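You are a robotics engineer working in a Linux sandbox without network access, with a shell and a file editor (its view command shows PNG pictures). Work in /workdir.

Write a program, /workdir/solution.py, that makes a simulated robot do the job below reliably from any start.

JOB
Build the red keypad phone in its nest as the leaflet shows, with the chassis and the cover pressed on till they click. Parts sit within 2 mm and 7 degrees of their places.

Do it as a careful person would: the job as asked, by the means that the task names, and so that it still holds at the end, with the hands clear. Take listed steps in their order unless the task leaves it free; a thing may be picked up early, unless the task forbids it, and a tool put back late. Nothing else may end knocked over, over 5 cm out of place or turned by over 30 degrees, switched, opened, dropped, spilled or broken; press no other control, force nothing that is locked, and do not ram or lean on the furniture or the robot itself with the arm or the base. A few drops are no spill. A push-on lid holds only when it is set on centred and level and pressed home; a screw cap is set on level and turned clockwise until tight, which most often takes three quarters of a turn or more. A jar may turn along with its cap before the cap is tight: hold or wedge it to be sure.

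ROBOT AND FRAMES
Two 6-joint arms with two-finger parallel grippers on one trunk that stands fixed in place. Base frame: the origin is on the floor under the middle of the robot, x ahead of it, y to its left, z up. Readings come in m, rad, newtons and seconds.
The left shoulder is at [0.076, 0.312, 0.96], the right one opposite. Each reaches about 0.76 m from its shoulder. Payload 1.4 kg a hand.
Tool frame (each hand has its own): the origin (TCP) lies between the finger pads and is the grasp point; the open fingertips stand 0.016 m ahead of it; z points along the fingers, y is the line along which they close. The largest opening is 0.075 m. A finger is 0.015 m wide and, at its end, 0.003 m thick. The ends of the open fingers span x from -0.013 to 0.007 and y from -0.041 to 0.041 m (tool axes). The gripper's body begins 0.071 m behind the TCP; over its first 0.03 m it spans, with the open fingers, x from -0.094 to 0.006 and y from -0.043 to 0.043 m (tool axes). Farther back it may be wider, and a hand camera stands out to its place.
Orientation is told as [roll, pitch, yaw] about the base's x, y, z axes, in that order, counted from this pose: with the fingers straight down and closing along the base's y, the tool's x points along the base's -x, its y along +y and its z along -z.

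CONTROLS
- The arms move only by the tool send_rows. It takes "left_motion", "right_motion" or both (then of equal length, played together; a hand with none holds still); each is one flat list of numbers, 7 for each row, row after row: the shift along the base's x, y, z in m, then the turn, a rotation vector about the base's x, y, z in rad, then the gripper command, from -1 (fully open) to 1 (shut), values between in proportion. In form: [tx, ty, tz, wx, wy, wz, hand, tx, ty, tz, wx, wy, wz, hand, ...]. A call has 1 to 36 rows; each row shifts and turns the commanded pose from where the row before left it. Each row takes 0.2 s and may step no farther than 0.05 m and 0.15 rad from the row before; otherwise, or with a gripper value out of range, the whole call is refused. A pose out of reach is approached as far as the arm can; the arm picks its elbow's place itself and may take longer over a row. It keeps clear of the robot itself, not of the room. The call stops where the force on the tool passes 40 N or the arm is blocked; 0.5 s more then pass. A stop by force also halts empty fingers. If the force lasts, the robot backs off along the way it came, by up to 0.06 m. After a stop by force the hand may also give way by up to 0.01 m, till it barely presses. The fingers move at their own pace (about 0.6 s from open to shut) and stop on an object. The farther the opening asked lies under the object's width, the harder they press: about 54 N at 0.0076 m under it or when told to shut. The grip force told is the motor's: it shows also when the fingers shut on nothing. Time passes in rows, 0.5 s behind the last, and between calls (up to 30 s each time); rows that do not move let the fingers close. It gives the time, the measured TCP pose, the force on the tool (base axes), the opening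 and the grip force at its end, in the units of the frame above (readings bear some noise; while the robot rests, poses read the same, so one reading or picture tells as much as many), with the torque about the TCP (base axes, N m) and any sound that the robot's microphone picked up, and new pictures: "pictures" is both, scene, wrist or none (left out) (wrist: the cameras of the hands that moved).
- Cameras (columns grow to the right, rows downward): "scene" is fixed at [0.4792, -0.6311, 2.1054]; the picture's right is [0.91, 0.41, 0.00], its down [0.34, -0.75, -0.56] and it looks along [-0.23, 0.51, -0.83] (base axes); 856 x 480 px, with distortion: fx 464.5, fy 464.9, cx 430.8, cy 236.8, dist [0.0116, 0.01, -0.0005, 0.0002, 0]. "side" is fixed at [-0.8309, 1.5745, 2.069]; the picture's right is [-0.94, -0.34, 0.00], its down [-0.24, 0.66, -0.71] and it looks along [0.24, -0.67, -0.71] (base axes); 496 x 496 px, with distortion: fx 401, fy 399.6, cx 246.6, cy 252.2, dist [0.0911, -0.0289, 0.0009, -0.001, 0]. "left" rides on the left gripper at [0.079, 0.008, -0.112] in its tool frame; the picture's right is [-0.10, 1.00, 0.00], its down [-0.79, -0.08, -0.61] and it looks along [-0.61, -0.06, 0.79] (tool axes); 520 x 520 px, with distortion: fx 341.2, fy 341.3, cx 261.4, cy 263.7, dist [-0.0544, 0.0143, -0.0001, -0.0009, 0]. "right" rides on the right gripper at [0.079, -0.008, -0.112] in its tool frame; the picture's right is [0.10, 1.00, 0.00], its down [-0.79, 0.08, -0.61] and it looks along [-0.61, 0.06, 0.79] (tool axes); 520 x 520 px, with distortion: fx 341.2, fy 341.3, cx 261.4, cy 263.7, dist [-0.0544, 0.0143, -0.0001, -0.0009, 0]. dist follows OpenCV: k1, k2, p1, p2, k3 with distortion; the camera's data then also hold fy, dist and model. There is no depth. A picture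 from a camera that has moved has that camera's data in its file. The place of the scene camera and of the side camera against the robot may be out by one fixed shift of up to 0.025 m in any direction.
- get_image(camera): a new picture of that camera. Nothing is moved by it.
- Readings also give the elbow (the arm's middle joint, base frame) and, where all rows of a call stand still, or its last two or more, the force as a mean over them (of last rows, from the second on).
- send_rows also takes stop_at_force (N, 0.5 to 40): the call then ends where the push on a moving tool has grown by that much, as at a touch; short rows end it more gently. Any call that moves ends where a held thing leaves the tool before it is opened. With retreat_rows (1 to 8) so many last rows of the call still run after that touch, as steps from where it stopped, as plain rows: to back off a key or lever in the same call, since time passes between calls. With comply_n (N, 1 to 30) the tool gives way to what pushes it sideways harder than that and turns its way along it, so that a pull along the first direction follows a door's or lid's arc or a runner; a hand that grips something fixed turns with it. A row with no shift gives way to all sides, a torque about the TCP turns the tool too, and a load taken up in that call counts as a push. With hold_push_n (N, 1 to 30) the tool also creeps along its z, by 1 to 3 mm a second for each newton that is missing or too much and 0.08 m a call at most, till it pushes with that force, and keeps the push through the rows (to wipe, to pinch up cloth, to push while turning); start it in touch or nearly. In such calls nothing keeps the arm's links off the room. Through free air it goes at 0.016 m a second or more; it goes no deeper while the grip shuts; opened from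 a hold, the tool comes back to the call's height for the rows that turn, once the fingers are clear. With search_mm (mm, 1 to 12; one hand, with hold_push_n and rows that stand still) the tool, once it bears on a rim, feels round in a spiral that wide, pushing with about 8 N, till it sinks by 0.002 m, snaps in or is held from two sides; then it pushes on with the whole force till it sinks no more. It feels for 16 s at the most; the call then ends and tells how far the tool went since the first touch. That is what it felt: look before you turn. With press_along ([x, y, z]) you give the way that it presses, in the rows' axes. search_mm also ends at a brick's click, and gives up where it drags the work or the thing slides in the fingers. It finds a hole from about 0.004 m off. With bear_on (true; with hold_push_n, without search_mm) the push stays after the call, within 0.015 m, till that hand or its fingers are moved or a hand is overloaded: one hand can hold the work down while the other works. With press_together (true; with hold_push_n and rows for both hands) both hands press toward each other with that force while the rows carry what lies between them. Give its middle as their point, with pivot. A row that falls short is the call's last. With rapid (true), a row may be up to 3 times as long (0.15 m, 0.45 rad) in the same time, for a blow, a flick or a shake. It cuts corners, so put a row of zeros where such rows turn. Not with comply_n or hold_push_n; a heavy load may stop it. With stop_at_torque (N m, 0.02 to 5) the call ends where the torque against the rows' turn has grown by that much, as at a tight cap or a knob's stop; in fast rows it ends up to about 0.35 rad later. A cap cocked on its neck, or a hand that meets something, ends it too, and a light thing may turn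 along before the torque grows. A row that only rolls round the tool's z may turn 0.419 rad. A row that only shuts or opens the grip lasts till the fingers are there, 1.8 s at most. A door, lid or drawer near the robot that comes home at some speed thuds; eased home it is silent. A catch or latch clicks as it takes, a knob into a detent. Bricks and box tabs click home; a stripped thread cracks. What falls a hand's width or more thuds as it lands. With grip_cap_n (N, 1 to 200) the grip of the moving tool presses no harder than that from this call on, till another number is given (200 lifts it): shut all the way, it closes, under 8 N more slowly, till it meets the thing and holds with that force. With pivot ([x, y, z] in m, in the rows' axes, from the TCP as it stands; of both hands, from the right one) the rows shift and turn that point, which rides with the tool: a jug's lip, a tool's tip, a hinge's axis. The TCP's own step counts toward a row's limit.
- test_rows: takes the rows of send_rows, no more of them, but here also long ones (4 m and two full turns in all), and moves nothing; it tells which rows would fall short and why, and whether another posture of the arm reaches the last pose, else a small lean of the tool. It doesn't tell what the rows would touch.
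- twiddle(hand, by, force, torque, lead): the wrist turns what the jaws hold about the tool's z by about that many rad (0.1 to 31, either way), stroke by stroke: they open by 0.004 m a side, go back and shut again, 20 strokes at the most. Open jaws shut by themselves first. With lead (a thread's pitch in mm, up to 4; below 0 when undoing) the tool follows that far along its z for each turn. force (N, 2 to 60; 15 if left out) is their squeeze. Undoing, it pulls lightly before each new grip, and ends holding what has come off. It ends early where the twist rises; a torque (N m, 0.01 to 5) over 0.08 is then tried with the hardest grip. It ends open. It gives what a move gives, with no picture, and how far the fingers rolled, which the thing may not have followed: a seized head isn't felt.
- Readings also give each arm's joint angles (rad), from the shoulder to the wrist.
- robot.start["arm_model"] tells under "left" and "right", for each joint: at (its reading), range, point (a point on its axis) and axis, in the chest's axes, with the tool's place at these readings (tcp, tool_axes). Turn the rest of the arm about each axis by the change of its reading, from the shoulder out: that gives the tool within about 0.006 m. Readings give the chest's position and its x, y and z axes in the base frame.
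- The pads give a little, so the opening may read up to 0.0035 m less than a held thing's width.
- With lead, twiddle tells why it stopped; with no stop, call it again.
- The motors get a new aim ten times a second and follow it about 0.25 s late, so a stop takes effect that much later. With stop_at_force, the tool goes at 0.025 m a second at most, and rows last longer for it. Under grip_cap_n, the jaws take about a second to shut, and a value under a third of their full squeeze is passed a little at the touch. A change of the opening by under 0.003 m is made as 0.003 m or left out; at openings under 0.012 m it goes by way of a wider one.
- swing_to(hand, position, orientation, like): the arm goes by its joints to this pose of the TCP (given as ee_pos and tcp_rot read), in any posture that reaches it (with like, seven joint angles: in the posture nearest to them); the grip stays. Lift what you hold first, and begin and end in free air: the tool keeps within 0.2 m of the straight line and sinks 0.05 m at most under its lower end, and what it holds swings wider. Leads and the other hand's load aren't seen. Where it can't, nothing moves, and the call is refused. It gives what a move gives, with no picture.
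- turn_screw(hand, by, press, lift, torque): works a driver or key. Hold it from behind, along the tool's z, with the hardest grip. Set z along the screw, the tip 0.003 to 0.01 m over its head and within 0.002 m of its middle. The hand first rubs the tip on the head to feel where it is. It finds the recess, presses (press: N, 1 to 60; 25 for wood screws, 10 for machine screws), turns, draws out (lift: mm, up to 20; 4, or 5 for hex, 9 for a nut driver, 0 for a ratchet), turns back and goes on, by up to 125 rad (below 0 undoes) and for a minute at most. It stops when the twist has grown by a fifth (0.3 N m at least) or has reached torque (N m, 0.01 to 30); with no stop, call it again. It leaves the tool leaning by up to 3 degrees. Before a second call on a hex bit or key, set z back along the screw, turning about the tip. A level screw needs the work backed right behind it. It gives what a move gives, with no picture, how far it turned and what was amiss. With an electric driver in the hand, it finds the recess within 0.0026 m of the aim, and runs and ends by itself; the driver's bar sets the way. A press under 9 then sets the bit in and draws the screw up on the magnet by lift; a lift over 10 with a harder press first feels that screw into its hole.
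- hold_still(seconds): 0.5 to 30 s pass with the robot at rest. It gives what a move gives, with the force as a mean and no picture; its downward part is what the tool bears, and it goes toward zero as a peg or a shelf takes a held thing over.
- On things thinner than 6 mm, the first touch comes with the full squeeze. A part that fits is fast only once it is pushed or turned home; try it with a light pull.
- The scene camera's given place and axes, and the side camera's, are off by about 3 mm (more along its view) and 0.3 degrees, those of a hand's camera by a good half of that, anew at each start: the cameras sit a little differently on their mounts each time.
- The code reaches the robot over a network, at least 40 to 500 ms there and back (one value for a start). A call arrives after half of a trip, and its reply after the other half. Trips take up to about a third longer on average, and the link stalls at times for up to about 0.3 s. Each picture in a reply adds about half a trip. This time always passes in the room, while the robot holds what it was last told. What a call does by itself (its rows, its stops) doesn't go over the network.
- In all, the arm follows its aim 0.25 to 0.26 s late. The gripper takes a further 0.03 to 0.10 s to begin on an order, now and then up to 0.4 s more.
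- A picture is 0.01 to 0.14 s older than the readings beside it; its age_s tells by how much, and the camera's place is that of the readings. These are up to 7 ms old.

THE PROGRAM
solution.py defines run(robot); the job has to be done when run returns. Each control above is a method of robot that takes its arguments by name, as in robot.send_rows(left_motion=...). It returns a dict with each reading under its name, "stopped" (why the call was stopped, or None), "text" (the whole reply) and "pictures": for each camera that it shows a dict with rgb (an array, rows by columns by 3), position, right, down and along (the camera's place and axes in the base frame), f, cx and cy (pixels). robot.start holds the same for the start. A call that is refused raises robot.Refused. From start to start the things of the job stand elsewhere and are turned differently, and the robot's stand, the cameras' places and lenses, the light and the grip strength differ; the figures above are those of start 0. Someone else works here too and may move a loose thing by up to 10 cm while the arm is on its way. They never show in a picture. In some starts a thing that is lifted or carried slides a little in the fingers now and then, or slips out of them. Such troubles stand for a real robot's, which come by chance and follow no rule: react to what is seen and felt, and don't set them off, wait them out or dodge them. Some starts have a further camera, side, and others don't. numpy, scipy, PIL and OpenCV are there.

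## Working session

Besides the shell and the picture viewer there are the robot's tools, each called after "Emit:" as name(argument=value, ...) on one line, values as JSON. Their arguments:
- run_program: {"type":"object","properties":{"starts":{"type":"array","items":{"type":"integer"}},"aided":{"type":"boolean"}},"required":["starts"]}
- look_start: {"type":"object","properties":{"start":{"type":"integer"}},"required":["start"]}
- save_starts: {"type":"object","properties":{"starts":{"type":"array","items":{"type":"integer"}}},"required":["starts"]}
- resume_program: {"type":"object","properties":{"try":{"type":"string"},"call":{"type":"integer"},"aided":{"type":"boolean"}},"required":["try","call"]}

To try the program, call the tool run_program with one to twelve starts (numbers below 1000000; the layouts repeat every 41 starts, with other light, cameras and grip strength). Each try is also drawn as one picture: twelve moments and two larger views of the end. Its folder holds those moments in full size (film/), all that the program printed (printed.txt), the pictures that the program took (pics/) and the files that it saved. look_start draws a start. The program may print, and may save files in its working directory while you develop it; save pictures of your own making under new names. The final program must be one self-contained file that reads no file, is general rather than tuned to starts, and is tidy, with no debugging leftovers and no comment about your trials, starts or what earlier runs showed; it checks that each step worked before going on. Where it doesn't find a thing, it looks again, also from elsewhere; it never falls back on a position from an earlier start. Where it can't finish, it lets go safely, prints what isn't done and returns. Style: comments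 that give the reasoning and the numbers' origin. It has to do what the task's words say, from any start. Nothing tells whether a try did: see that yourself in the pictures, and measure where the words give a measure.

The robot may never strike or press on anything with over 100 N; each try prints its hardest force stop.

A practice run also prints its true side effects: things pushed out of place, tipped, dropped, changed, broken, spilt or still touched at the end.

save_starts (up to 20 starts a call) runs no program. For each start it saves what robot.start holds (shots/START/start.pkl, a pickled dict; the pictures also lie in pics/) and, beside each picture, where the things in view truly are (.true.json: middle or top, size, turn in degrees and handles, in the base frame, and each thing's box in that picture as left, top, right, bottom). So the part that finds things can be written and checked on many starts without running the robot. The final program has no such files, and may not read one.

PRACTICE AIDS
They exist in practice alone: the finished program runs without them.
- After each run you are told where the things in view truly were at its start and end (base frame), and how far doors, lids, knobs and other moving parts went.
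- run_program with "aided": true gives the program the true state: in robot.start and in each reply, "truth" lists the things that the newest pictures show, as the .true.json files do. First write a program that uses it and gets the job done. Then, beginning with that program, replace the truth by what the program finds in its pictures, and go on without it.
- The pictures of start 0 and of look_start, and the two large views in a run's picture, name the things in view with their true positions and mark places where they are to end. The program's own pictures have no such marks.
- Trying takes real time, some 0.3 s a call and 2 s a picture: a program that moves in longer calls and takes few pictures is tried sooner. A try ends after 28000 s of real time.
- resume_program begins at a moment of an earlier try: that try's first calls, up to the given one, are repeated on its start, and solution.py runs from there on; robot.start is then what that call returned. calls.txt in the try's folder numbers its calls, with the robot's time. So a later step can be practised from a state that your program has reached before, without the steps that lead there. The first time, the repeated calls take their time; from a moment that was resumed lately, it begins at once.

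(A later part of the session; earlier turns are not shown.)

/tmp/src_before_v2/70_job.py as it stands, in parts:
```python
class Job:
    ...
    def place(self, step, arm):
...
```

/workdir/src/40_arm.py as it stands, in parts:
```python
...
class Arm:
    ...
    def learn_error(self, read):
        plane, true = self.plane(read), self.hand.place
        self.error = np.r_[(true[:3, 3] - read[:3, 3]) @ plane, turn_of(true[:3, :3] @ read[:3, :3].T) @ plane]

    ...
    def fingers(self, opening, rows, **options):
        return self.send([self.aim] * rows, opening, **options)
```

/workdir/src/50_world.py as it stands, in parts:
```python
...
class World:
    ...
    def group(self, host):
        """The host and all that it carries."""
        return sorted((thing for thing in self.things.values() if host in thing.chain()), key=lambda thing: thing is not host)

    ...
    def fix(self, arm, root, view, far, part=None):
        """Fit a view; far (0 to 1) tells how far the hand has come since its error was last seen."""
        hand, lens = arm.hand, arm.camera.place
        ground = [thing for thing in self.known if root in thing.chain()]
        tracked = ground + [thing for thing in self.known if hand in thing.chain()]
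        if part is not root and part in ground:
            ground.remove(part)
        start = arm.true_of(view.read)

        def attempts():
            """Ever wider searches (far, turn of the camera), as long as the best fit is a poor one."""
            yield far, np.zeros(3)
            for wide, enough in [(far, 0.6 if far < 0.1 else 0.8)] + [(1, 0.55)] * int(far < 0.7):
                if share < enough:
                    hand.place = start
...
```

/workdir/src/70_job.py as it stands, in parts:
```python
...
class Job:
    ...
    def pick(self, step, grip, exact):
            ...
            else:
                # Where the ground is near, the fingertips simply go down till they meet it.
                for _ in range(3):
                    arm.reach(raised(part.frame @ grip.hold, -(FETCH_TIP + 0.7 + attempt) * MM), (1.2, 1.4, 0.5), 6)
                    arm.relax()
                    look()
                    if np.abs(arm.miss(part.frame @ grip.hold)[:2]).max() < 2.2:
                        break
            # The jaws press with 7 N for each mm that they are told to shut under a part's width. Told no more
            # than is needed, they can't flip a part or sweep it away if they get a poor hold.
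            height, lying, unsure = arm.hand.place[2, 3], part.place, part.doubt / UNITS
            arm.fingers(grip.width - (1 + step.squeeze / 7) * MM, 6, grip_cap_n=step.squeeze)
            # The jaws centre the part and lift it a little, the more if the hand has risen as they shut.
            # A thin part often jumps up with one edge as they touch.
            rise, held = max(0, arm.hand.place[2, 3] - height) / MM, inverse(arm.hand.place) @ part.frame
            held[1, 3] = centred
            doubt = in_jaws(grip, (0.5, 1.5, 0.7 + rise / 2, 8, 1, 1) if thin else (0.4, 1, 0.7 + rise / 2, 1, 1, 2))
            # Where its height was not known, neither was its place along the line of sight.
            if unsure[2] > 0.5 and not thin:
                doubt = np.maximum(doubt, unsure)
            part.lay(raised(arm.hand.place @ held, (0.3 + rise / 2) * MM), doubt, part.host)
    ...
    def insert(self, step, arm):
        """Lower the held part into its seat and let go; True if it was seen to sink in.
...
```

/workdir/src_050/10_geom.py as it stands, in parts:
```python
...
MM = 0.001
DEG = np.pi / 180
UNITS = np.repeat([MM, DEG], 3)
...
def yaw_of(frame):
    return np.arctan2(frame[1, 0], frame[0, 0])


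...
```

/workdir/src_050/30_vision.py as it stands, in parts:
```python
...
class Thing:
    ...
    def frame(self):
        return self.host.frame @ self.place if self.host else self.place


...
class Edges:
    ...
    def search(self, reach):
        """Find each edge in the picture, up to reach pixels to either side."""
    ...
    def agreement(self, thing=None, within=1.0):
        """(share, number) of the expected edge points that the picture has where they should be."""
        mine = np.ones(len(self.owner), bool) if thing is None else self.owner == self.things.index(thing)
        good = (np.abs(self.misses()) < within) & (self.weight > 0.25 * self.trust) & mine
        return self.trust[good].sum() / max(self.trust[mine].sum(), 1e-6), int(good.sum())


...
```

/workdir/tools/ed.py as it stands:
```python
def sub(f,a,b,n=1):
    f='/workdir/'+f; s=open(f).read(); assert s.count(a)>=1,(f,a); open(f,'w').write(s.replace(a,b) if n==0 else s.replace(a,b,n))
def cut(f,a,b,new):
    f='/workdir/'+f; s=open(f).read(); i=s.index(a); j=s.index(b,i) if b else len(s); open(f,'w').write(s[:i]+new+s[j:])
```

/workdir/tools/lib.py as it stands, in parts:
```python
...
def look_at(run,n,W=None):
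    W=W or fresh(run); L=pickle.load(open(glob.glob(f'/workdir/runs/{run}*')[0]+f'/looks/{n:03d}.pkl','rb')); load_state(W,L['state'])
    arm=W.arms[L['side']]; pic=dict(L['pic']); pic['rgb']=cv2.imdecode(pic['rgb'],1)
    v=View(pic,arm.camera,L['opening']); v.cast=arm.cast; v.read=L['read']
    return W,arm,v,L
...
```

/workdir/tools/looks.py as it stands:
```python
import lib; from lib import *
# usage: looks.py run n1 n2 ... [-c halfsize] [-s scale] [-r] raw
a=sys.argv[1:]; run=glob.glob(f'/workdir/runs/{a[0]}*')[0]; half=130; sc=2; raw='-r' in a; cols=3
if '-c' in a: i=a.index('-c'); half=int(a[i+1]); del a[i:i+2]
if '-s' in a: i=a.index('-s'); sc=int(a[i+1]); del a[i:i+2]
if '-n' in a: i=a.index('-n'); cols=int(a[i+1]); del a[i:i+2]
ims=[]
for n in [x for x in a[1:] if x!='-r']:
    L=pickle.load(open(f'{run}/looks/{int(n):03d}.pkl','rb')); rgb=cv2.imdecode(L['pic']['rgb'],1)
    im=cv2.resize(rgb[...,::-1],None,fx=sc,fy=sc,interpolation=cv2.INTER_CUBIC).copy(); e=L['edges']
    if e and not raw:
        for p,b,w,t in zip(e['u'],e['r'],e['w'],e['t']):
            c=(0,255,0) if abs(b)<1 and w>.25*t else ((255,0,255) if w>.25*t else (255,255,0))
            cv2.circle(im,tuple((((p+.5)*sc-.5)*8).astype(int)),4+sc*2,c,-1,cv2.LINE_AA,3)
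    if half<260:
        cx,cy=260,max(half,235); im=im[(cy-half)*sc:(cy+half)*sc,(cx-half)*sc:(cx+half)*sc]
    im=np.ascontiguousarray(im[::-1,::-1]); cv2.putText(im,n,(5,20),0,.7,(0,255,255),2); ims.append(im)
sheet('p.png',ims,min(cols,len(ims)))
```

```bash
cd /workdir && for s in 3 4 5 6; do echo == $s; grep -E '\] (grip|held|over|TROUBLE|unloaded)' runs/053_start$s/log.txt | cut -c1-150; done
```

```text
== 3
[10|6|64] grip left 0 0 47.30 True
[21|10|83] held  [-0.8 -0.1  0.2  1.5 -0.3  0.3] slant 1.23 (0.99 241) opening -0.50 10.50 T[325 258 10 y-84 t1]
[22|11|88] over  [-5.1  2.5 20.2  0.1  0.6 -0.2] slid [ 0.1 -0.1 -0.1 -0.1  0.0 -0.0] T[387 65 34 y-90 t1]
[29|12|100] unloaded T[499 61 0 y-121 t0]
[30|12|100] grip left 0 0 30.00 False
[42|16|117] held  [ 0.7 -0.1 -0.4  0.0  0.1 -0.0] slant 0.08 (1 143) opening -0.70 9.60 T[499 61 0 y-120 t0]
[43|17|122] over  [-0.4  0.7 23.4  0.6 -0.2 -0.3] slid [-0.0 -0.0  0.0  0.0 -0.1  0.0] T[385 61 38 y-90 t0]
[51|18|135] unloaded T[482 61 0 y-91 t0]
[52|18|135] grip left 0 0 30.00 False
[64|22|150] held  [-2.1 -0.2 -1.0  0.0  0.2 -0.2] slant 0.14 (1 148) opening -0.70 11.70 T[484 61 0 y-91 t0]
[65|22|151] TROUBLE the main board is not where it was T[482 62 0 y-91 t0]
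[69|24|156] grip left 0 0 30.00 False
[81|28|176] held  [-1.3 -0.2 -0.5 -0.2  0.2 -0.2] slant 0.11 (1 146) opening -0.70 13.10 T[482 62 0 y-91 t0]
[82|29|180] over  [ 0.9  2.1 21.6  0.3 -0.4  0.3] slid [-0.0 -0.1  0.0  0.1  0.0  0.0] T[386 59 36 y-90 t0]
[90|30|192] unloaded T[481 60 0 y-91 t0]
== 4
[10|6|64] grip left 0 0 47.30 True
[24|10|90] held  [ 0.6 -0.1  0.5  0.1 -0.5  0.1] slant 0.06 (0.98 244) opening -0.70 13.30 T[349 243 10 y-92 t0]
[25|11|95] over  [ 3.8 -1.9 19.5 -0.5 -0.8 -0.5] slid [ 0.0 -0.1 -0.1 -0.1 -0.0 -0.0] T[382 6 32 y-90 t1]
[32|12|111] unloaded T[259 -51 0 y30 t0]
[33|12|111] grip left 0 0 30.00 False
[45|16|128] held  [ 0.9 -0.0  0.2 -0.1 -0.4  0.1] slant 0.10 (0.99 142) opening -0.70 13.20 T[259 -52 0 y30 t0]
[46|17|136] over  [ 1.4 -0.3 23.1  0.1  0.1 -0.1] slid [-0.0 -0.0 -0.0 -0.1  0.0 -0.0] T[384 9 36 y-90 t1]
[53|18|150] unloaded T[260 -53 0 y30 t0]
[54|18|150] grip left 0 0 30.00 False
[66|22|167] held  [ 0.0 -0.0 -0.0  0.5 -0.1  0.0] slant 0.08 (0.99 142) opening -0.90 15.90 T[260 -53 0 y31 t0]
[67|23|174] over  [ 2.8 -0.2 22.3  0.7 -0.0  0.5] slid [-0.0  0.0 -0.0  0.1  0.0  0.0] T[384 8 37 y-90 t0]
[74|24|190] unloaded T[260 -52 0 y30 t0]
[75|24|190] grip left 0 0 30.00 False
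[87|28|207] held  [ 0.6  0.3  0.1  0.1 -0.1  0.7] slant 0.06 (1 144) opening -0.70 12.50 T[260 -51 0 y31 t0]
[88|29|214] over  [ 1.2  2.6 22.9 -0.1  0.1  0.1] slid [ 0.0  0.2 -0.1 -0.2 -0.0 -0.1] T[387 9 38 y-90 t0]
[95|30|229] unloaded T[260 -52 0 y30 t0]
== 5
[9|6|64] grip left 0 0 47.30 True
[21|10|90] held  [ 1.4 -0.1  0.3 -0.8 -0.4 -0.1] slant 0.67 (0.94 235) opening -0.60 17.40 T[325 235 10 y-111 t1]
[22|11|96] over  [-0.8 -3.1 21.2 -0.2 -0.6 -0.6] slid [-0.0 -0.1 -0.1 -0.0 -0.0  0.0] T[381 11 34 y-91 t0]
[29|12|113] unloaded T[264 33 0 y32 t0]
[32|12|113] grip left 0 -5 30.00 False
[44|16|136] held  [-0.5  0.1 -1.0  0.1 -0.2  0.3] slant 0.12 (1 154) opening -0.70 9.50 T[264 32 0 y32 t0]
[45|16|138] TROUBLE the main board is not where it was T[264 32 0 y32 t0]
[51|18|145] grip left 0 -5 30.00 False
[63|22|172] held  [-0.2 -0.1 -1.1 -0.2 -0.4  0.0] slant 0.01 (1 151) opening -0.70 12.60 T[263 33 0 y32 t0]
[64|22|173] TROUBLE the main board is not where it was T[263 33 0 y32 t0]
[70|24|181] grip left 0 -5 30.00 False
[82|28|209] held  [-1.5  0.1 -0.4  0.1  0.1  0.4] slant 0.06 (0.99 159) opening -0.70 13.10 T[262 33 0 y32 t0]
[83|29|216] over  [ 5.7  2.3 17.9 -0.6 -0.4 -0.1] slid [-0.0  0.1 -0.0 -0.3  0.2 -0.1] T[387 5 32 y-90 t1]
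[90|30|235] unloaded T[260 36 0 y31 t0]
== 6
[10|6|63] grip left 0 15 47.30 True
[21|10|83] held  [-0.0  0.0  0.4  1.4  0.0 -0.1] slant 1.23 (0.99 191) opening -0.60 9.30 T[334 160 10 y-84 t2]
[22|11|88] over  [-1.5  2.1 19.7  0.1  0.5 -0.1] slid [ 0.0  0.0 -0.0 -0.0 -0.1  0.0] T[386 -88 34 y-90 t1]
[29|12|104] unloaded T[484 30 0 y1 t0]
[30|12|104] grip left 0 10 30.00 False
[42|16|120] held  [-0.5  0.1  0.1 -0.2  0.1  0.2] slant 0.17 (0.98 139) opening -0.70 11.10 T[484 28 0 y1 t0]
[43|17|125] over  [-1.6  1.6 21.7  0.3  0.0  1.9] slid [ 0.0  0.0 -0.0 -0.1 -0.0 -0.1] T[386 -88 36 y-88 t0]
[50|18|142] unloaded T[485 29 0 y2 t0]
[51|18|142] grip left 0 10 30.00 False
[63|22|156] held  [-0.4 -0.2 -0.0 -0.2  0.2 -0.4] slant 0.06 (0.98 138) opening -1.00 14.00 T[485 29 0 y1 t0]
[64|23|161] over  [ 3.4  1.7 20.3  0.4 -0.1  1.6] slid [ 0.0 -0.1  0.0  0.1 -0.1  0.1] T[386 -93 35 y-88 t1]
[71|24|175] unloaded T[485 29 0 y2 t0]
[72|24|175] grip left 0 10 30.00 False
[84|28|190] held  [-0.8 -0.1 -0.1  0.3  0.4 -0.1] slant 0.07 (0.98 136) opening -0.70 10.40 T[485 28 0 y1 t0]
[85|29|195] over  [ 3.2  1.1 21.4  0.3  0.0  1.6] slid [ 0.0 -0.1 -0.0 -0.0 -0.0 -0.0] T[385 -92 36 y-88 t1]
[92|30|209] unloaded T[485 29 0 y1 t0]
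```

```bash
cd /workdir && cat > /tmp/e.py <<'E'
from ed import *
J='src/70_job.py'
cut(J,"            # The jaws press with 7 N","            # The jaws centre","""            # The jaws press with some 5 N for each mm that they are told to shut under a part's width. Told no more
            # than is needed, they can't flip a part or sweep it away if they get a poor hold.
            height, lying, unsure = arm.hand.place[2, 3], part.place, part.doubt / UNITS
            arm.fingers(grip.width - (step.squeeze / 5 + (0.2 if thin else 1)) * MM, 6, grip_cap_n=step.squeeze)
""")
E
PYTHONPATH=tools:$PYTHONPATH python /tmp/e.py; grep -c -E "TROUBLE the (nest|chassis) is not" runs/0{38,40,41,47,48,50}*/log.txt | grep -v ':0'; awk '/=== step 0 /,/=== step 1 /' runs/050_start150/log.txt | grep -E '\] (===|grip|held|rest|ramp|TROUBLE|suspect|pressed|down|staged)' | sed -E 's/slid \[[^]]*\]//' | cut -c1-150; grep -m1 -A0 "nest" runs/050_start150/log.txt; python - <<'E'
import sys; sys.path.insert(0,'tools')
from lib import *
W,arm,v,L=look_at('050_start150',28)
print(W['nest'].frame[:3,3]*1000, yaw_of(W['nest'].frame)/DEG)
print([ (k,t['centre'],t['yaw']) for k,t in L['truth'].items() if 'nest' in k or 'shell' in k])
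E
```

```text
runs/038_start43/log.txt:1
runs/038_start48/log.txt:2
runs/038_start49/log.txt:1
runs/040_start107/log.txt:1
runs/040_start95/log.txt:1
runs/040_start98/log.txt:8
runs/041_start128/log.txt:1
runs/048_start144/log.txt:1
runs/048_start145/log.txt:8
runs/050_start149/log.txt:1
runs/050_start152/log.txt:1
[7|6|27] === step 0 face shell
[9|6|61] grip left 0 0 direct
[20|10|82] held  [-0.2 -0.1  3.2 -0.5  0.8 -0.2] slant 0 (0.97 448) opening -0.40 16.70 T[243 325 10 y-90 t0]
[30|13|96] held  [-0.3 -0.1  3.0 -0.5  0.7 -1.3] slant 0 (0.98 441) opening -0.40 15.40 T[243 325 10 y-90 t0]
[39|16|111] held  [-0.9 -0.0  3.7  0.9  0.8 -0.4] slant 0 (0.97 443) opening -0.40 17.10 T[244 325 10 y-90 t2]
[48|19|125] held  [-0.1 -0.1  3.4 -0.1  1.1 -0.0] slant 0 (0.97 445) opening -0.40 16.70 T[244 325 10 y-90 t0]
[61|23|144] held  [-1.3  0.1  1.2  0.4 -1.1 -0.5] slant 0 (0.26 115) opening -0.40 16.70 T[244 325 10 y-90 t1]
[76|26|165] down  [ 1.0  0.6 -0.9 -0.0 -2.2 -0.2]  (0.57 236) T[385 103 10 y-89 t1]
[81|28|178] rest  [-1.4  0.3  1.4  0.6 -1.5  0.6] lift 2.84 [4.7 6.6 6.3 6.6 6.3] 0.89 T[384 103 8 y-89 t2]
[88|30|195] ramp [-1  0] left [-0.8  0.1 -0.5] T[384 103 8 y-89 t2]
[99|32|214] rest  [-1.6  0.2  1.5  0.8 -1.5  0.6] lift 3.03 [4.5 6.5 6.1 6.5 6.3] 0.89 T[384 103 8 y-89 t2]
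[110|34|234] ramp [0 1] left [ 0.8  0.2 -0.6] T[384 103 8 y-89 t2]
[120|36|255] rest  [-1.8 -0.3  1.5  0.7 -1.5  0.3] lift 2.98 [4.5 6.5 6.0 6.5 6.3] 0.90 T[384 104 8 y-90 t2]
[121|36|255] grip left 0 0 direct
[132|40|277] held  [-0.3 -0.1  0.8  0.0 -0.1  1.0] slant 0 (0.66 278) opening -0.80 17.20 T[385 104 8 y-89 t2]
[154|43|301] down  [ 0.5  0.3  1.9 -0.1 -2.1 -0.0]  (0.66 285) T[384 101 8 y-90 t2]
[180|45|328] down  [ 0.3  0.4  2.2 -0.4 -1.7  0.1]  (0.65 289) T[385 101 8 y-90 t2]
[208|47|355] down  [ 0.2  0.4  2.4 -0.1 -1.6  0.0]  (0.67 300) T[384 101 8 y-90 t2]
[213|49|369] rest  [-1.4  0.2  1.0  1.1 -1.6 -0.1] lift 2.85 [4.9 5.0 4.1 4.9 4.3] 0.89 T[384 102 8 y-90 t2]
[223|51|394] ramp [0 1] left [-0.2 -0.4  0.5] T[384 102 8 y-90 t2]
[233|53|415] rest  [-1.3 -1.0  1.1  1.0 -1.3 -0.7] lift 2.56 [4.6 5.0 4.5 5.2 4.9] 0.89 T[383 101 8 y-91 t2]
[238|55|432] ramp [ 0 -1] left [-0.5  0.9 -0.2] T[383 101 8 y-91 t2]
[250|57|453] rest  [-1.3 -1.0  1.2  0.9 -1.2 -0.7] lift 2.50 [5.0 4.0 4.4 5.1 5.0] 0.88 T[383 101 8 y-91 t2]
[251|57|453] grip left 0 0 direct
[265|61|483] held  [-0.2 -0.1  0.2  0.4 -0.2 -0.4] slant 0 (0.65 280) opening -0.80 17.00 T[383 102 8 y-91 t2]
[292|64|513] down  [ 0.8  0.4  1.9  0.4 -2.0  0.1]  (0.66 285) T[384 101 8 y-90 t2]
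[316|66|537] down  [ 1.0  0.6  1.9  0.4 -1.8  0.3]  (0.66 285) T[385 101 8 y-90 t2]
[342|68|563] down  [ 0.3  0.4  2.1  0.2 -1.6  0.1]  (0.67 300) T[385 101 8 y-90 t2]
[347|70|576] rest  [ 0.7  0.4  1.5  0.5 -1.7  0.0] lift 3.04 [6.7 6.4 6.3 6.5 6.2] 0.89 T[385 101 8 y-90 t2]
[363|72|604] ramp [1 0] left [0.2 0.9 0.3] T[385 101 8 y-90 t2]
[375|74|628] rest  [ 3.1 -0.3  1.4  0.6 -1.2  0.2] lift 2.53 [8.0 7.9 7.5 7.9 7.8] 0.95 T[384 107 8 y-90 t2]
[384|76|652] ramp [1 0] left [-0.7  0.6  0.5] T[384 107 8 y-90 t2]
[397|78|676] rest  [-0.4 -0.4  0.0  0.3  0.0 -0.0] lift 0.00 [8.4 9.2 8.3 9.2 8.3] 1.00 T[384 110 8 y-90 t0]
[397|78|676] === step 1 microphone
[384.95 108.13 740.  ] -89.38622884129518
[('face shell', [0.384, 0.103, 0.755], -89.0)]
```

```bash
cd /workdir && python tools/looks.py 050_start150 27 28 31 32 -c 260 -s 2 >/dev/null 2>&1; ls view/p.png
```

```text
view/p.png
```

View /workdir/view/p.png

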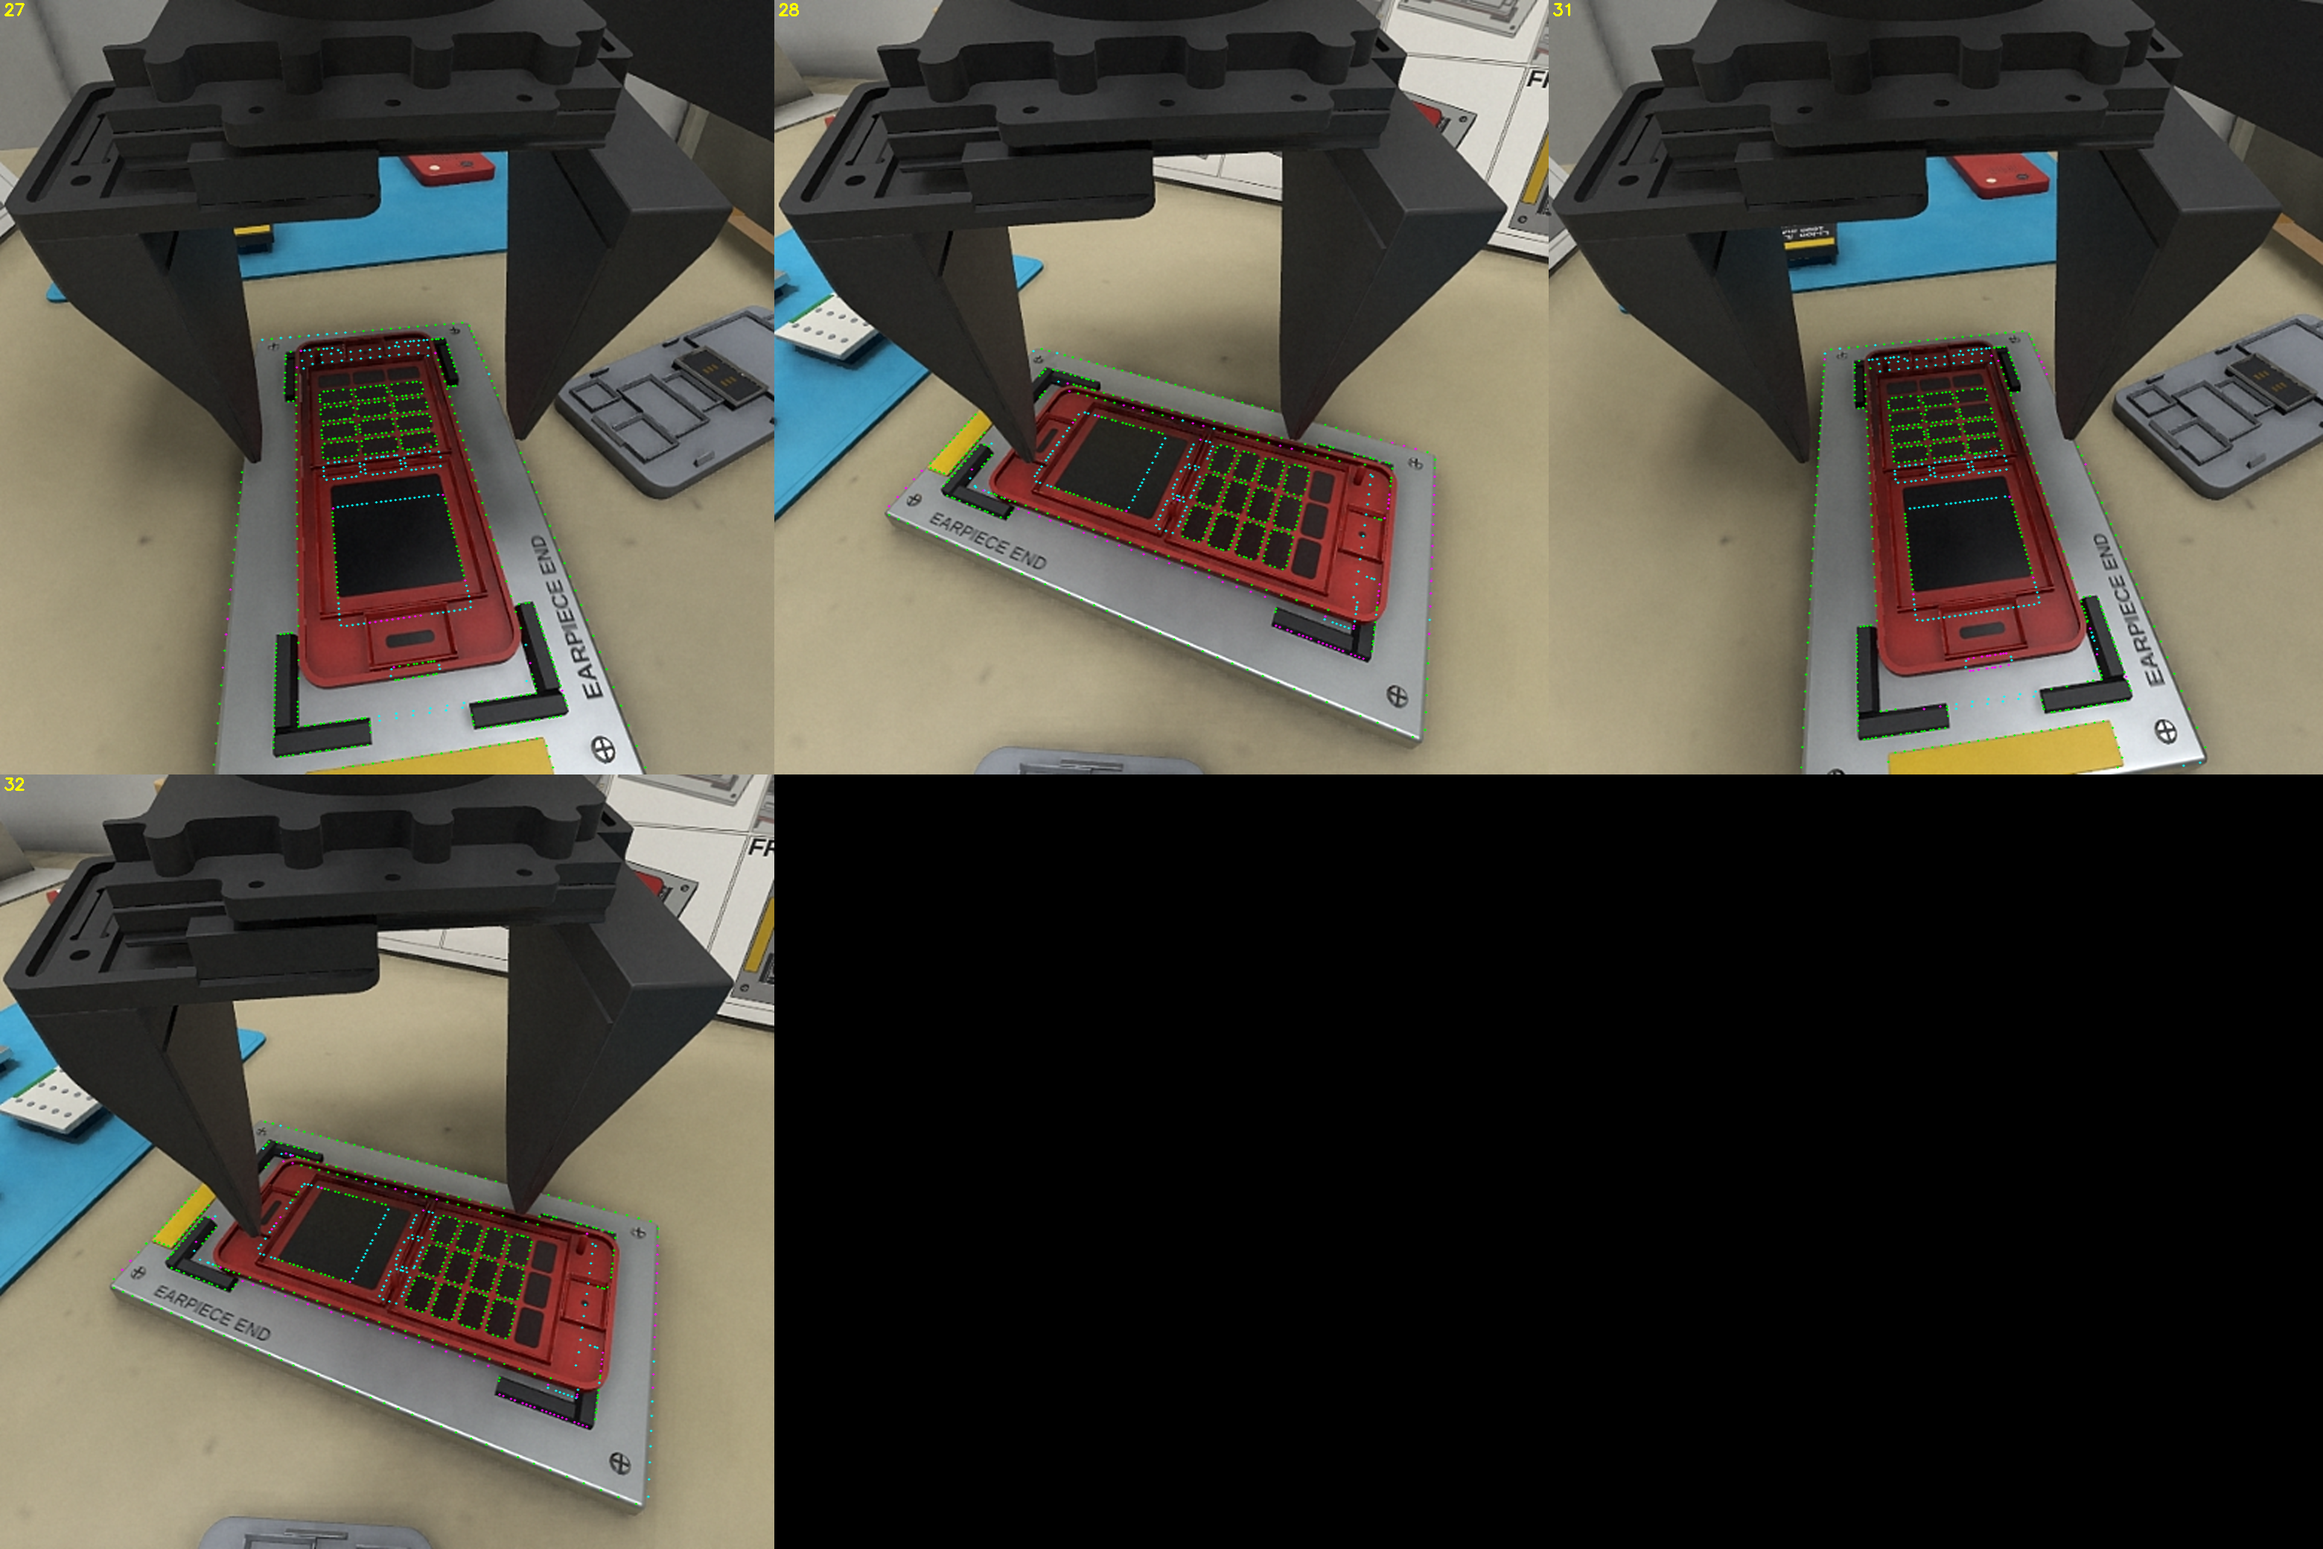

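```bash
cd /workdir && awk '/=== step 0 /,/=== step 1 /' runs/050_start150/log.txt | sed -n '14,36p' | cut -c1-190; python tools/looks.py 050_start150 22 23 24 -c 260 -s 1 >/dev/null 2>&1
```

```text
[31|14|98] pick  [ 0.6 -0.7 -0.1] (0.36 170) 0.92
[38|15|108] pick  [-0.5  0.4  0.0] (0.35 162) 0.92
[39|16|111] held  [-0.9 -0.0  3.7  0.9  0.8 -0.4] slant 0 (0.97 443) opening -0.40 17.10 T[244 325 10 y-90 t2]
[40|17|113]    weak look left mat (0.5 352)
[40|17|113] pick  [-0.8 -0.5  0.4] (0.32 154) 0.92
[47|18|122]    weak look left mat (0.5 350)
[47|18|122] pick  [ 0.2 -0.9 -0.1] (0.33 154) 0.92
[48|19|125] held  [-0.1 -0.1  3.4 -0.1  1.1 -0.0] slant 0 (0.97 445) opening -0.40 16.70 T[244 325 10 y-90 t0]
[49|20|127]    weak look left mat (0.39 269)
[49|20|127] pick  [-1.8 -0.4 -0.4] (0.17 76) 0.92
[56|21|136] pick  [-2.8  0.2  0.7] (0.38 175) 0.93
[60|22|141] pick  [-1.0  0.1  0.0] (0.4 181) 0.93
[61|23|144]    weak look left mat (0.44 298)
[61|23|144] held  [-1.3  0.1  1.2  0.4 -1.1 -0.5] slant 0 (0.26 115) opening -0.40 16.70 T[244 325 10 y-90 t1]
[62|24|149] over  [-8.5 14.0 17.7 -0.9 -0.7 -1.2] slid [-0.1 -0.0 -1.2 -0.7  0.8 -0.2] (0.56 247) T[398 113 29 y-91 t1]
[68|25|157] hover [ 0.4 -0.4  5.2  0.0 -0.0 -0.0] slid [-0.1 -0.0 -1.3 -0.7  0.7 -0.2] (0.56 244) T[383 104 15 y-89 t2]
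[76|26|165] down  [ 1.0  0.6 -0.9 -0.0 -2.2 -0.2] slid [-0.1  0.0 -1.2 -0.8 -1.0 -0.3] (0.57 236) T[385 103 10 y-89 t1]
[81|28|178] rest  [-1.4  0.3  1.4  0.6 -1.5  0.6] lift 2.84 [4.7 6.6 6.3 6.6 6.3] 0.89 T[384 103 8 y-89 t2]
[88|30|195] ramp [-1  0] left [-0.8  0.1 -0.5] T[384 103 8 y-89 t2]
[89|30|196]   at  [ 0.3 -0.2  0.1] [ 7.9 -0.2 -0.4] [-0.1  0.0 -0.8]
[90|30|197]   at  [ 0.3 -0.2  0.1] [ 6.5 -1.0 -0.2] [ 3.1 -0.1  0.2]
[91|30|198]   at  [-0.0  0.1 -0.2] [ 4.2 -0.1 -0.5] [0.8 0.2 0.5]
[92|30|199]   at  [ 0.1  0.1 -0.2] [ 2.6 -1.1 -0.4] [-1.4  0.9  0.0]
```

View /workdir/view/p.png

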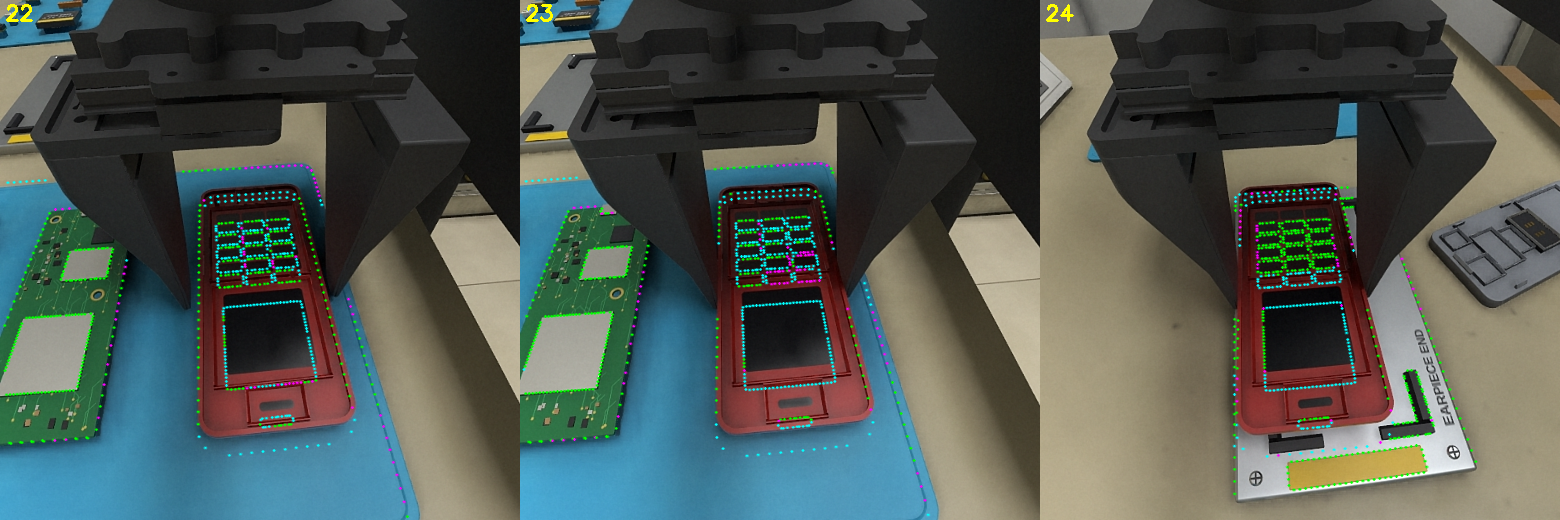

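```bash
cd /workdir && awk '/=== step 0 /,/=== step 1 /' runs/050_start150/log.txt | sed -n '1,13p' | cut -c1-190; python - <<'E'
import sys; sys.path.insert(0,'tools')
from lib import *
for n in (1,2,3,7,8,9,10,11,12,22):
    W,arm,v,L=look_at('050_start150',n)
    T=L['truth']
    print(n,L['root'],'shell est',W['face shell'].frame[:3,3]*1000, 'board est',W['main board'].frame[:3,3]*1000,yaw_of(W['left mat'].frame)/DEG, 'err',arm.error/UNITS,[(k,T[k]['centre'],T[k]['yaw']) for k in ('face shell','main board') if k in T])
E
python tools/looks.py 050_start150 7 8 9 10 -c 260 -s 1 >/dev/null 2>&1
```

```text
[7|6|27] === step 0 face shell
[9|6|61] grip left 0 0 direct
[10|7|66] pick  [-5.3  3.5 27.8] (0.32 142) 0.91
[12|8|69]    weak look left mat (0.49 350)
[12|8|69] pick  [-0.9  0.3  5.2] (0.33 154) 0.92
[19|9|79]    weak look left mat (0.5 341)
[19|9|79] pick  [ 1.2 -0.6 -0.1] (0.35 163) 0.92
[20|10|82] held  [-0.2 -0.1  3.2 -0.5  0.8 -0.2] slant 0 (0.97 448) opening -0.40 16.70 T[243 325 10 y-90 t0]
[21|11|84]    weak look left mat (0.49 338)
[21|11|84] pick  [-0.0  1.4 -0.9] (0.31 146) 0.91
[29|12|93]    weak look left mat (0.49 343)
[29|12|93] pick  [ 0.3 -0.2  0.0] (0.33 156) 0.91
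[30|13|96] held  [-0.3 -0.1  3.0 -0.5  0.7 -1.3] slant 0 (0.98 441) opening -0.40 15.40 T[243 325 10 y-90 t0]
1 left mat shell est [238.05 315.66 750.  ] board est [323.66 321.41 750.  ] -86.16565198992095 err [ 0.14 -0.05  1.18  0.93  1.92 -0.03] [('face shell', [0.244, 0.325, 0.755], -89.0), ('main board', [0.33, 0.326, 0.751], -89.0)]
2 left mat shell est [237.93 315.65 750.  ] board est [323.7  321.44 750.  ] -86.16565198992095 err [ 0.14 -0.05  1.18  0.93  1.92 -0.03] [('face shell', [0.244, 0.325, 0.755], -89.0), ('main board', [0.33, 0.326, 0.751], -89.0)]
3 left mat shell est [237.93 315.65 750.  ] board est [323.63 321.4  750.  ] -86.16565198992095 err [ 0.14 -0.05  1.18  0.93  1.92 -0.03] [('face shell', [0.244, 0.325, 0.755], -89.0), ('main board', [0.33, 0.326, 0.751], -89.0)]
7 left mat shell est [242.06 321.27 749.99] board est [328.41 323.26 750.01] -88.64924916302914 err [-1.18 -0.43  1.33  0.81  2.27 -2.52] [('face shell', [0.244, 0.325, 0.755], -89.0), ('main board', [0.33, 0.326, 0.751], -89.0)]
8 left mat shell est [242.07 321.23 750.  ] board est [328.36 323.28 750.  ] -88.64924916302914 err [ 0.95 -6.14  3.    2.53  2.61 -1.77] [('face shell', [0.244, 0.325, 0.755], -89.0), ('main board', [0.33, 0.326, 0.751], -89.0)]
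9 left mat shell est [241.96 321.16 749.99] board est [328.39 323.33 750.  ] -88.64924916302914 err [ 0.12 -6.88  2.47  2.55  2.53 -2.06] [('face shell', [0.244, 0.325, 0.755], -89.0), ('main board', [0.33, 0.326, 0.751], -89.0)]
10 left mat shell est [240.34 321.34 752.45] board est [328.06 323.27 749.99] -88.64924916302914 err [-0.28 -5.55  2.59  2.42  2.62 -2.07] [('face shell', [0.243, 0.325, 0.755], -90.0), ('main board', [0.33, 0.326, 0.751], -89.0)]
11 left mat shell est [240.19 321.31 749.98] board est [328.18 323.29 750.  ] -88.64924916302914 err [-0.59 -6.66  1.72  2.41  2.16 -1.93] [('face shell', [0.243, 0.325, 0.755], -90.0), ('main board', [0.33, 0.326, 0.751], -89.0)]
12 left mat shell est [240.59 321.13 749.97] board est [328.17 323.31 750.  ] -88.64924916302914 err [-0.45 -6.31  1.85  2.43  2.2  -1.98] [('face shell', [0.243, 0.325, 0.755], -90.0), ('main board', [0.33, 0.326, 0.751], -89.0)]
22 left mat shell est [241.42 325.51 749.87] board est [328.22 323.16 750.  ] -88.64924916302914 err [-0.82 -7.04  2.05  2.49  2.27 -1.75] [('face shell', [0.244, 0.325, 0.755], -90.0), ('main board', [0.33, 0.326, 0.751], -89.0)]
```

View /workdir/view/p.png

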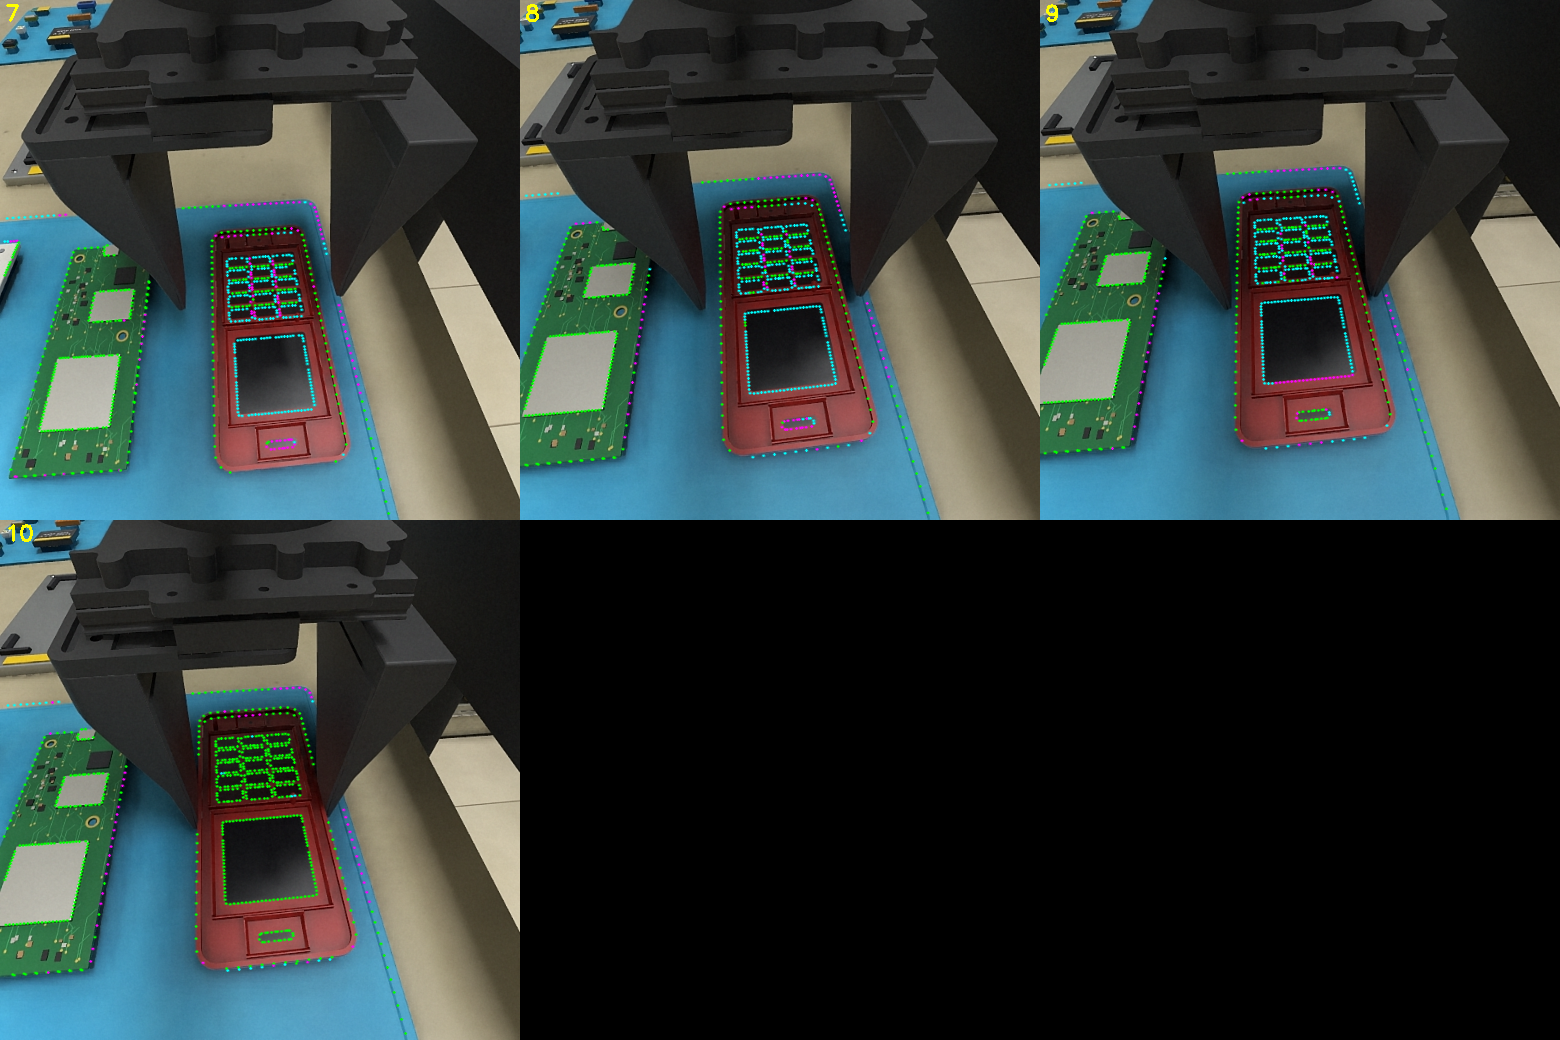

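```bash
cd /workdir && python - <<'E'
import re,glob,collections,numpy as np
S=collections.defaultdict(list)
for f in glob.glob('runs/048*/log.txt')+glob.glob('runs/050*/log.txt'):
    part=None
    for l in open(f):
        m=re.search(r'=== step \d+ (.*)',l)
        if m: part=m.group(1)
        m=re.search(r'\] (pick|held|over|hover|down) .*\(([\d.]+) (\d+)\)',l)
        if m and part: S[part,m.group(1)].append((float(m.group(2)),f[5:8]+f[14:17]))
for part in dict.fromkeys(k[0] for k in S):
    print(part.ljust(16),' | '.join(f"{k} "+' '.join(f'{x:.2f}' for x in np.percentile([s for s,_ in S[part,k]],[2,10,50])) for k in ('pick','held','hover') if S[part,k]))
for part in ('face shell','main board','chassis','battery cover','keypad','display','small battery'):
    print(part, collections.Counter(r for k in ('pick','held','hover') for s,r in S[part,k] if s<0.5).most_common(6))
E
```

```text
face shell       pick 0.30 0.35 0.62 | held 0.26 0.48 0.94 | hover 0.64 0.66 0.98
microphone       pick 0.32 0.67 1.00 | held 0.21 0.57 0.83 | hover 0.24 0.38 0.72
earpiece         pick 0.40 0.96 1.00 | held 0.44 0.91 1.00 | hover 0.66 0.69 0.78
keypad           pick 0.95 0.99 1.00 | held 0.95 0.97 1.00 | hover 0.98 0.99 1.00
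display          pick 0.95 0.99 1.00 | held 0.96 0.98 0.99 | hover 0.94 0.95 0.98
main board       pick 0.91 0.92 0.97 | held 0.94 0.96 0.98 | hover 0.94 0.95 0.97
chassis          pick 0.56 0.68 0.77 | held 0.61 0.69 0.75 | hover 0.46 0.52 0.73
vibration motor  pick 0.80 0.85 0.96 | held 0.62 0.83 0.93 | hover 0.56 0.76 0.88
torch lamp       pick 0.73 0.75 0.97 | held 0.41 0.45 0.71 | hover 0.22 0.47 0.62
camera           pick 0.25 0.30 0.70 | held 0.13 0.20 0.58 | hover 0.05 0.18 0.33
aerial           pick 0.66 0.67 0.70 | held 0.60 0.61 0.61 | hover 0.54 0.60 0.61
loudspeaker      pick 0.67 0.73 0.86 | held 0.45 0.53 0.70 | hover 0.23 0.43 0.70
test card        pick 0.71 0.83 0.94 | held 0.12 0.80 0.96
small battery    pick 0.86 0.89 0.93 | held 0.81 0.82 0.91 | hover 0.73 0.75 0.81
battery cover    pick 0.61 0.80 0.93 | held 0.75 0.80 0.92 | hover 0.76 0.80 0.91
face shell [('050150', 13), ('048141', 5), ('048144', 4), ('048142', 4), ('048133', 3), ('050151', 3)]
main board []
chassis [('048134', 4), ('048135', 1)]
battery cover []
keypad []
display []
small battery []
```

```bash
cd /workdir && cat > /tmp/e.py <<'E'
from ed import *
sub('src/50_world.py',"""        if part is not root and part in ground:
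            ground.remove(part)""","""        # A part that has been touched may lie elsewhere, so the hand isn't fixed by it.
        if part is not root and part in ground and part.doubt[0] > 0.5 * MM:
            ground.remove(part)""")
E
PYTHONPATH=tools:$PYTHONPATH python /tmp/e.py; python - <<'E'
import sys; sys.path.insert(0,'tools')
from lib import *
for n,far in ((7,1),(8,0.1),(9,0.05)):
    W,arm,v,L=look_at('050_start150',n)
    if n==7: arm.error=look_at('050_start150',3)[1].error
    else: arm.error=err
    part=W['face shell']; part.place=part.expected
    e=W.fix(arm,W['left mat'],v,far,part); arm.learn_error(v.read); err=arm.error
    print(n,arm.error/UNITS,e.agreement(),e.agreement(part),e.agreement(W['main board']),e.agreement(W['left mat']))
E
```

```text
7 [ 0.97 -5.47 -0.51  1.31  1.6  -2.24] (np.float64(0.990217813818313), 721) (np.float64(0.9958174133083281), 429) (np.float64(0.9736489278997265), 206) (np.float64(1.0), 69)
8 [ 0.53 -6.84 -0.66  1.32  1.51 -2.46] (np.float64(0.8647825583319649), 601) (np.float64(0.8129301763624054), 371) (np.float64(0.9507182815836277), 169) (np.float64(1.0), 61)
9 [ 0.3  -6.1  -0.75  1.25  1.59 -2.32] (np.float64(0.8399372515879315), 580) (np.float64(0.7863014687772085), 376) (np.float64(0.943429884901826), 148) (np.float64(1.0), 56)
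```

```bash
cd /workdir && cat tools/zoom.py | head -30; python tools/zoom.py 28 050_start146:128:camera 050_start146:129:camera 050_start152:111:camera 050_start152:112:camera 050_start154:130:camera 050_start154:131:camera 048_start144:133:camera 048_start144:134:camera 2>&1 | tail -3
```

```text
import sys; sys.path.insert(0,'/workdir/tools')
from lib import *
# zoom.py run:look:part ...  raw crops round the part's seat, with the flat model's top rim in a second row
ims=[];ims2=[];half=int(sys.argv[1]); sc=260//(2*half)
for a in sys.argv[2:]:
    run,n,p=a.split(':'); W,arm,v,L=look_at(run,int(n)); step=[s for s in STEPS if s.part.startswith(p)][0]; part=W[step.part]
    seat=W[step.host].frame@flat_pose(*np.array(step.seat)*MM); cam=inverse(arm.camera.frame)
    c=v.pixels(apply(cam@seat,[[0,0,.004]]))[0].astype(int); pad=np.pad(v.rgb[...,::-1],((99,99),(99,99),(0,0)))
    im=cv2.resize(pad[c[1]+99-half:c[1]+99+half,c[0]+99-half:c[0]+99+half],None,fx=sc,fy=sc,interpolation=cv2.INTER_CUBIC); im2=im.copy()
    for u in v.pixels(apply(cam@seat,part.shape.points[part.shape.trust>.5])): cv2.circle(im2,tuple((((u-c+half+.5)*sc-.5)*8).astype(int)),8,(0,255,0),-1,cv2.LINE_AA,3)
    im,im2=(np.ascontiguousarray(i[::-1,::-1]) for i in (im,im2)); cv2.putText(im,run[-3:]+':'+n,(3,14),0,.5,(0,255,255),1); ims.append(im); ims2.append(im2)
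k=6; out=[]
for i in range(0,len(ims),k):
    for src in (ims,ims2): out+=src[i:i+k]+[ims[0]*0]*(k-len(src[i:i+k]))
sheet('p.png',out,k)
```

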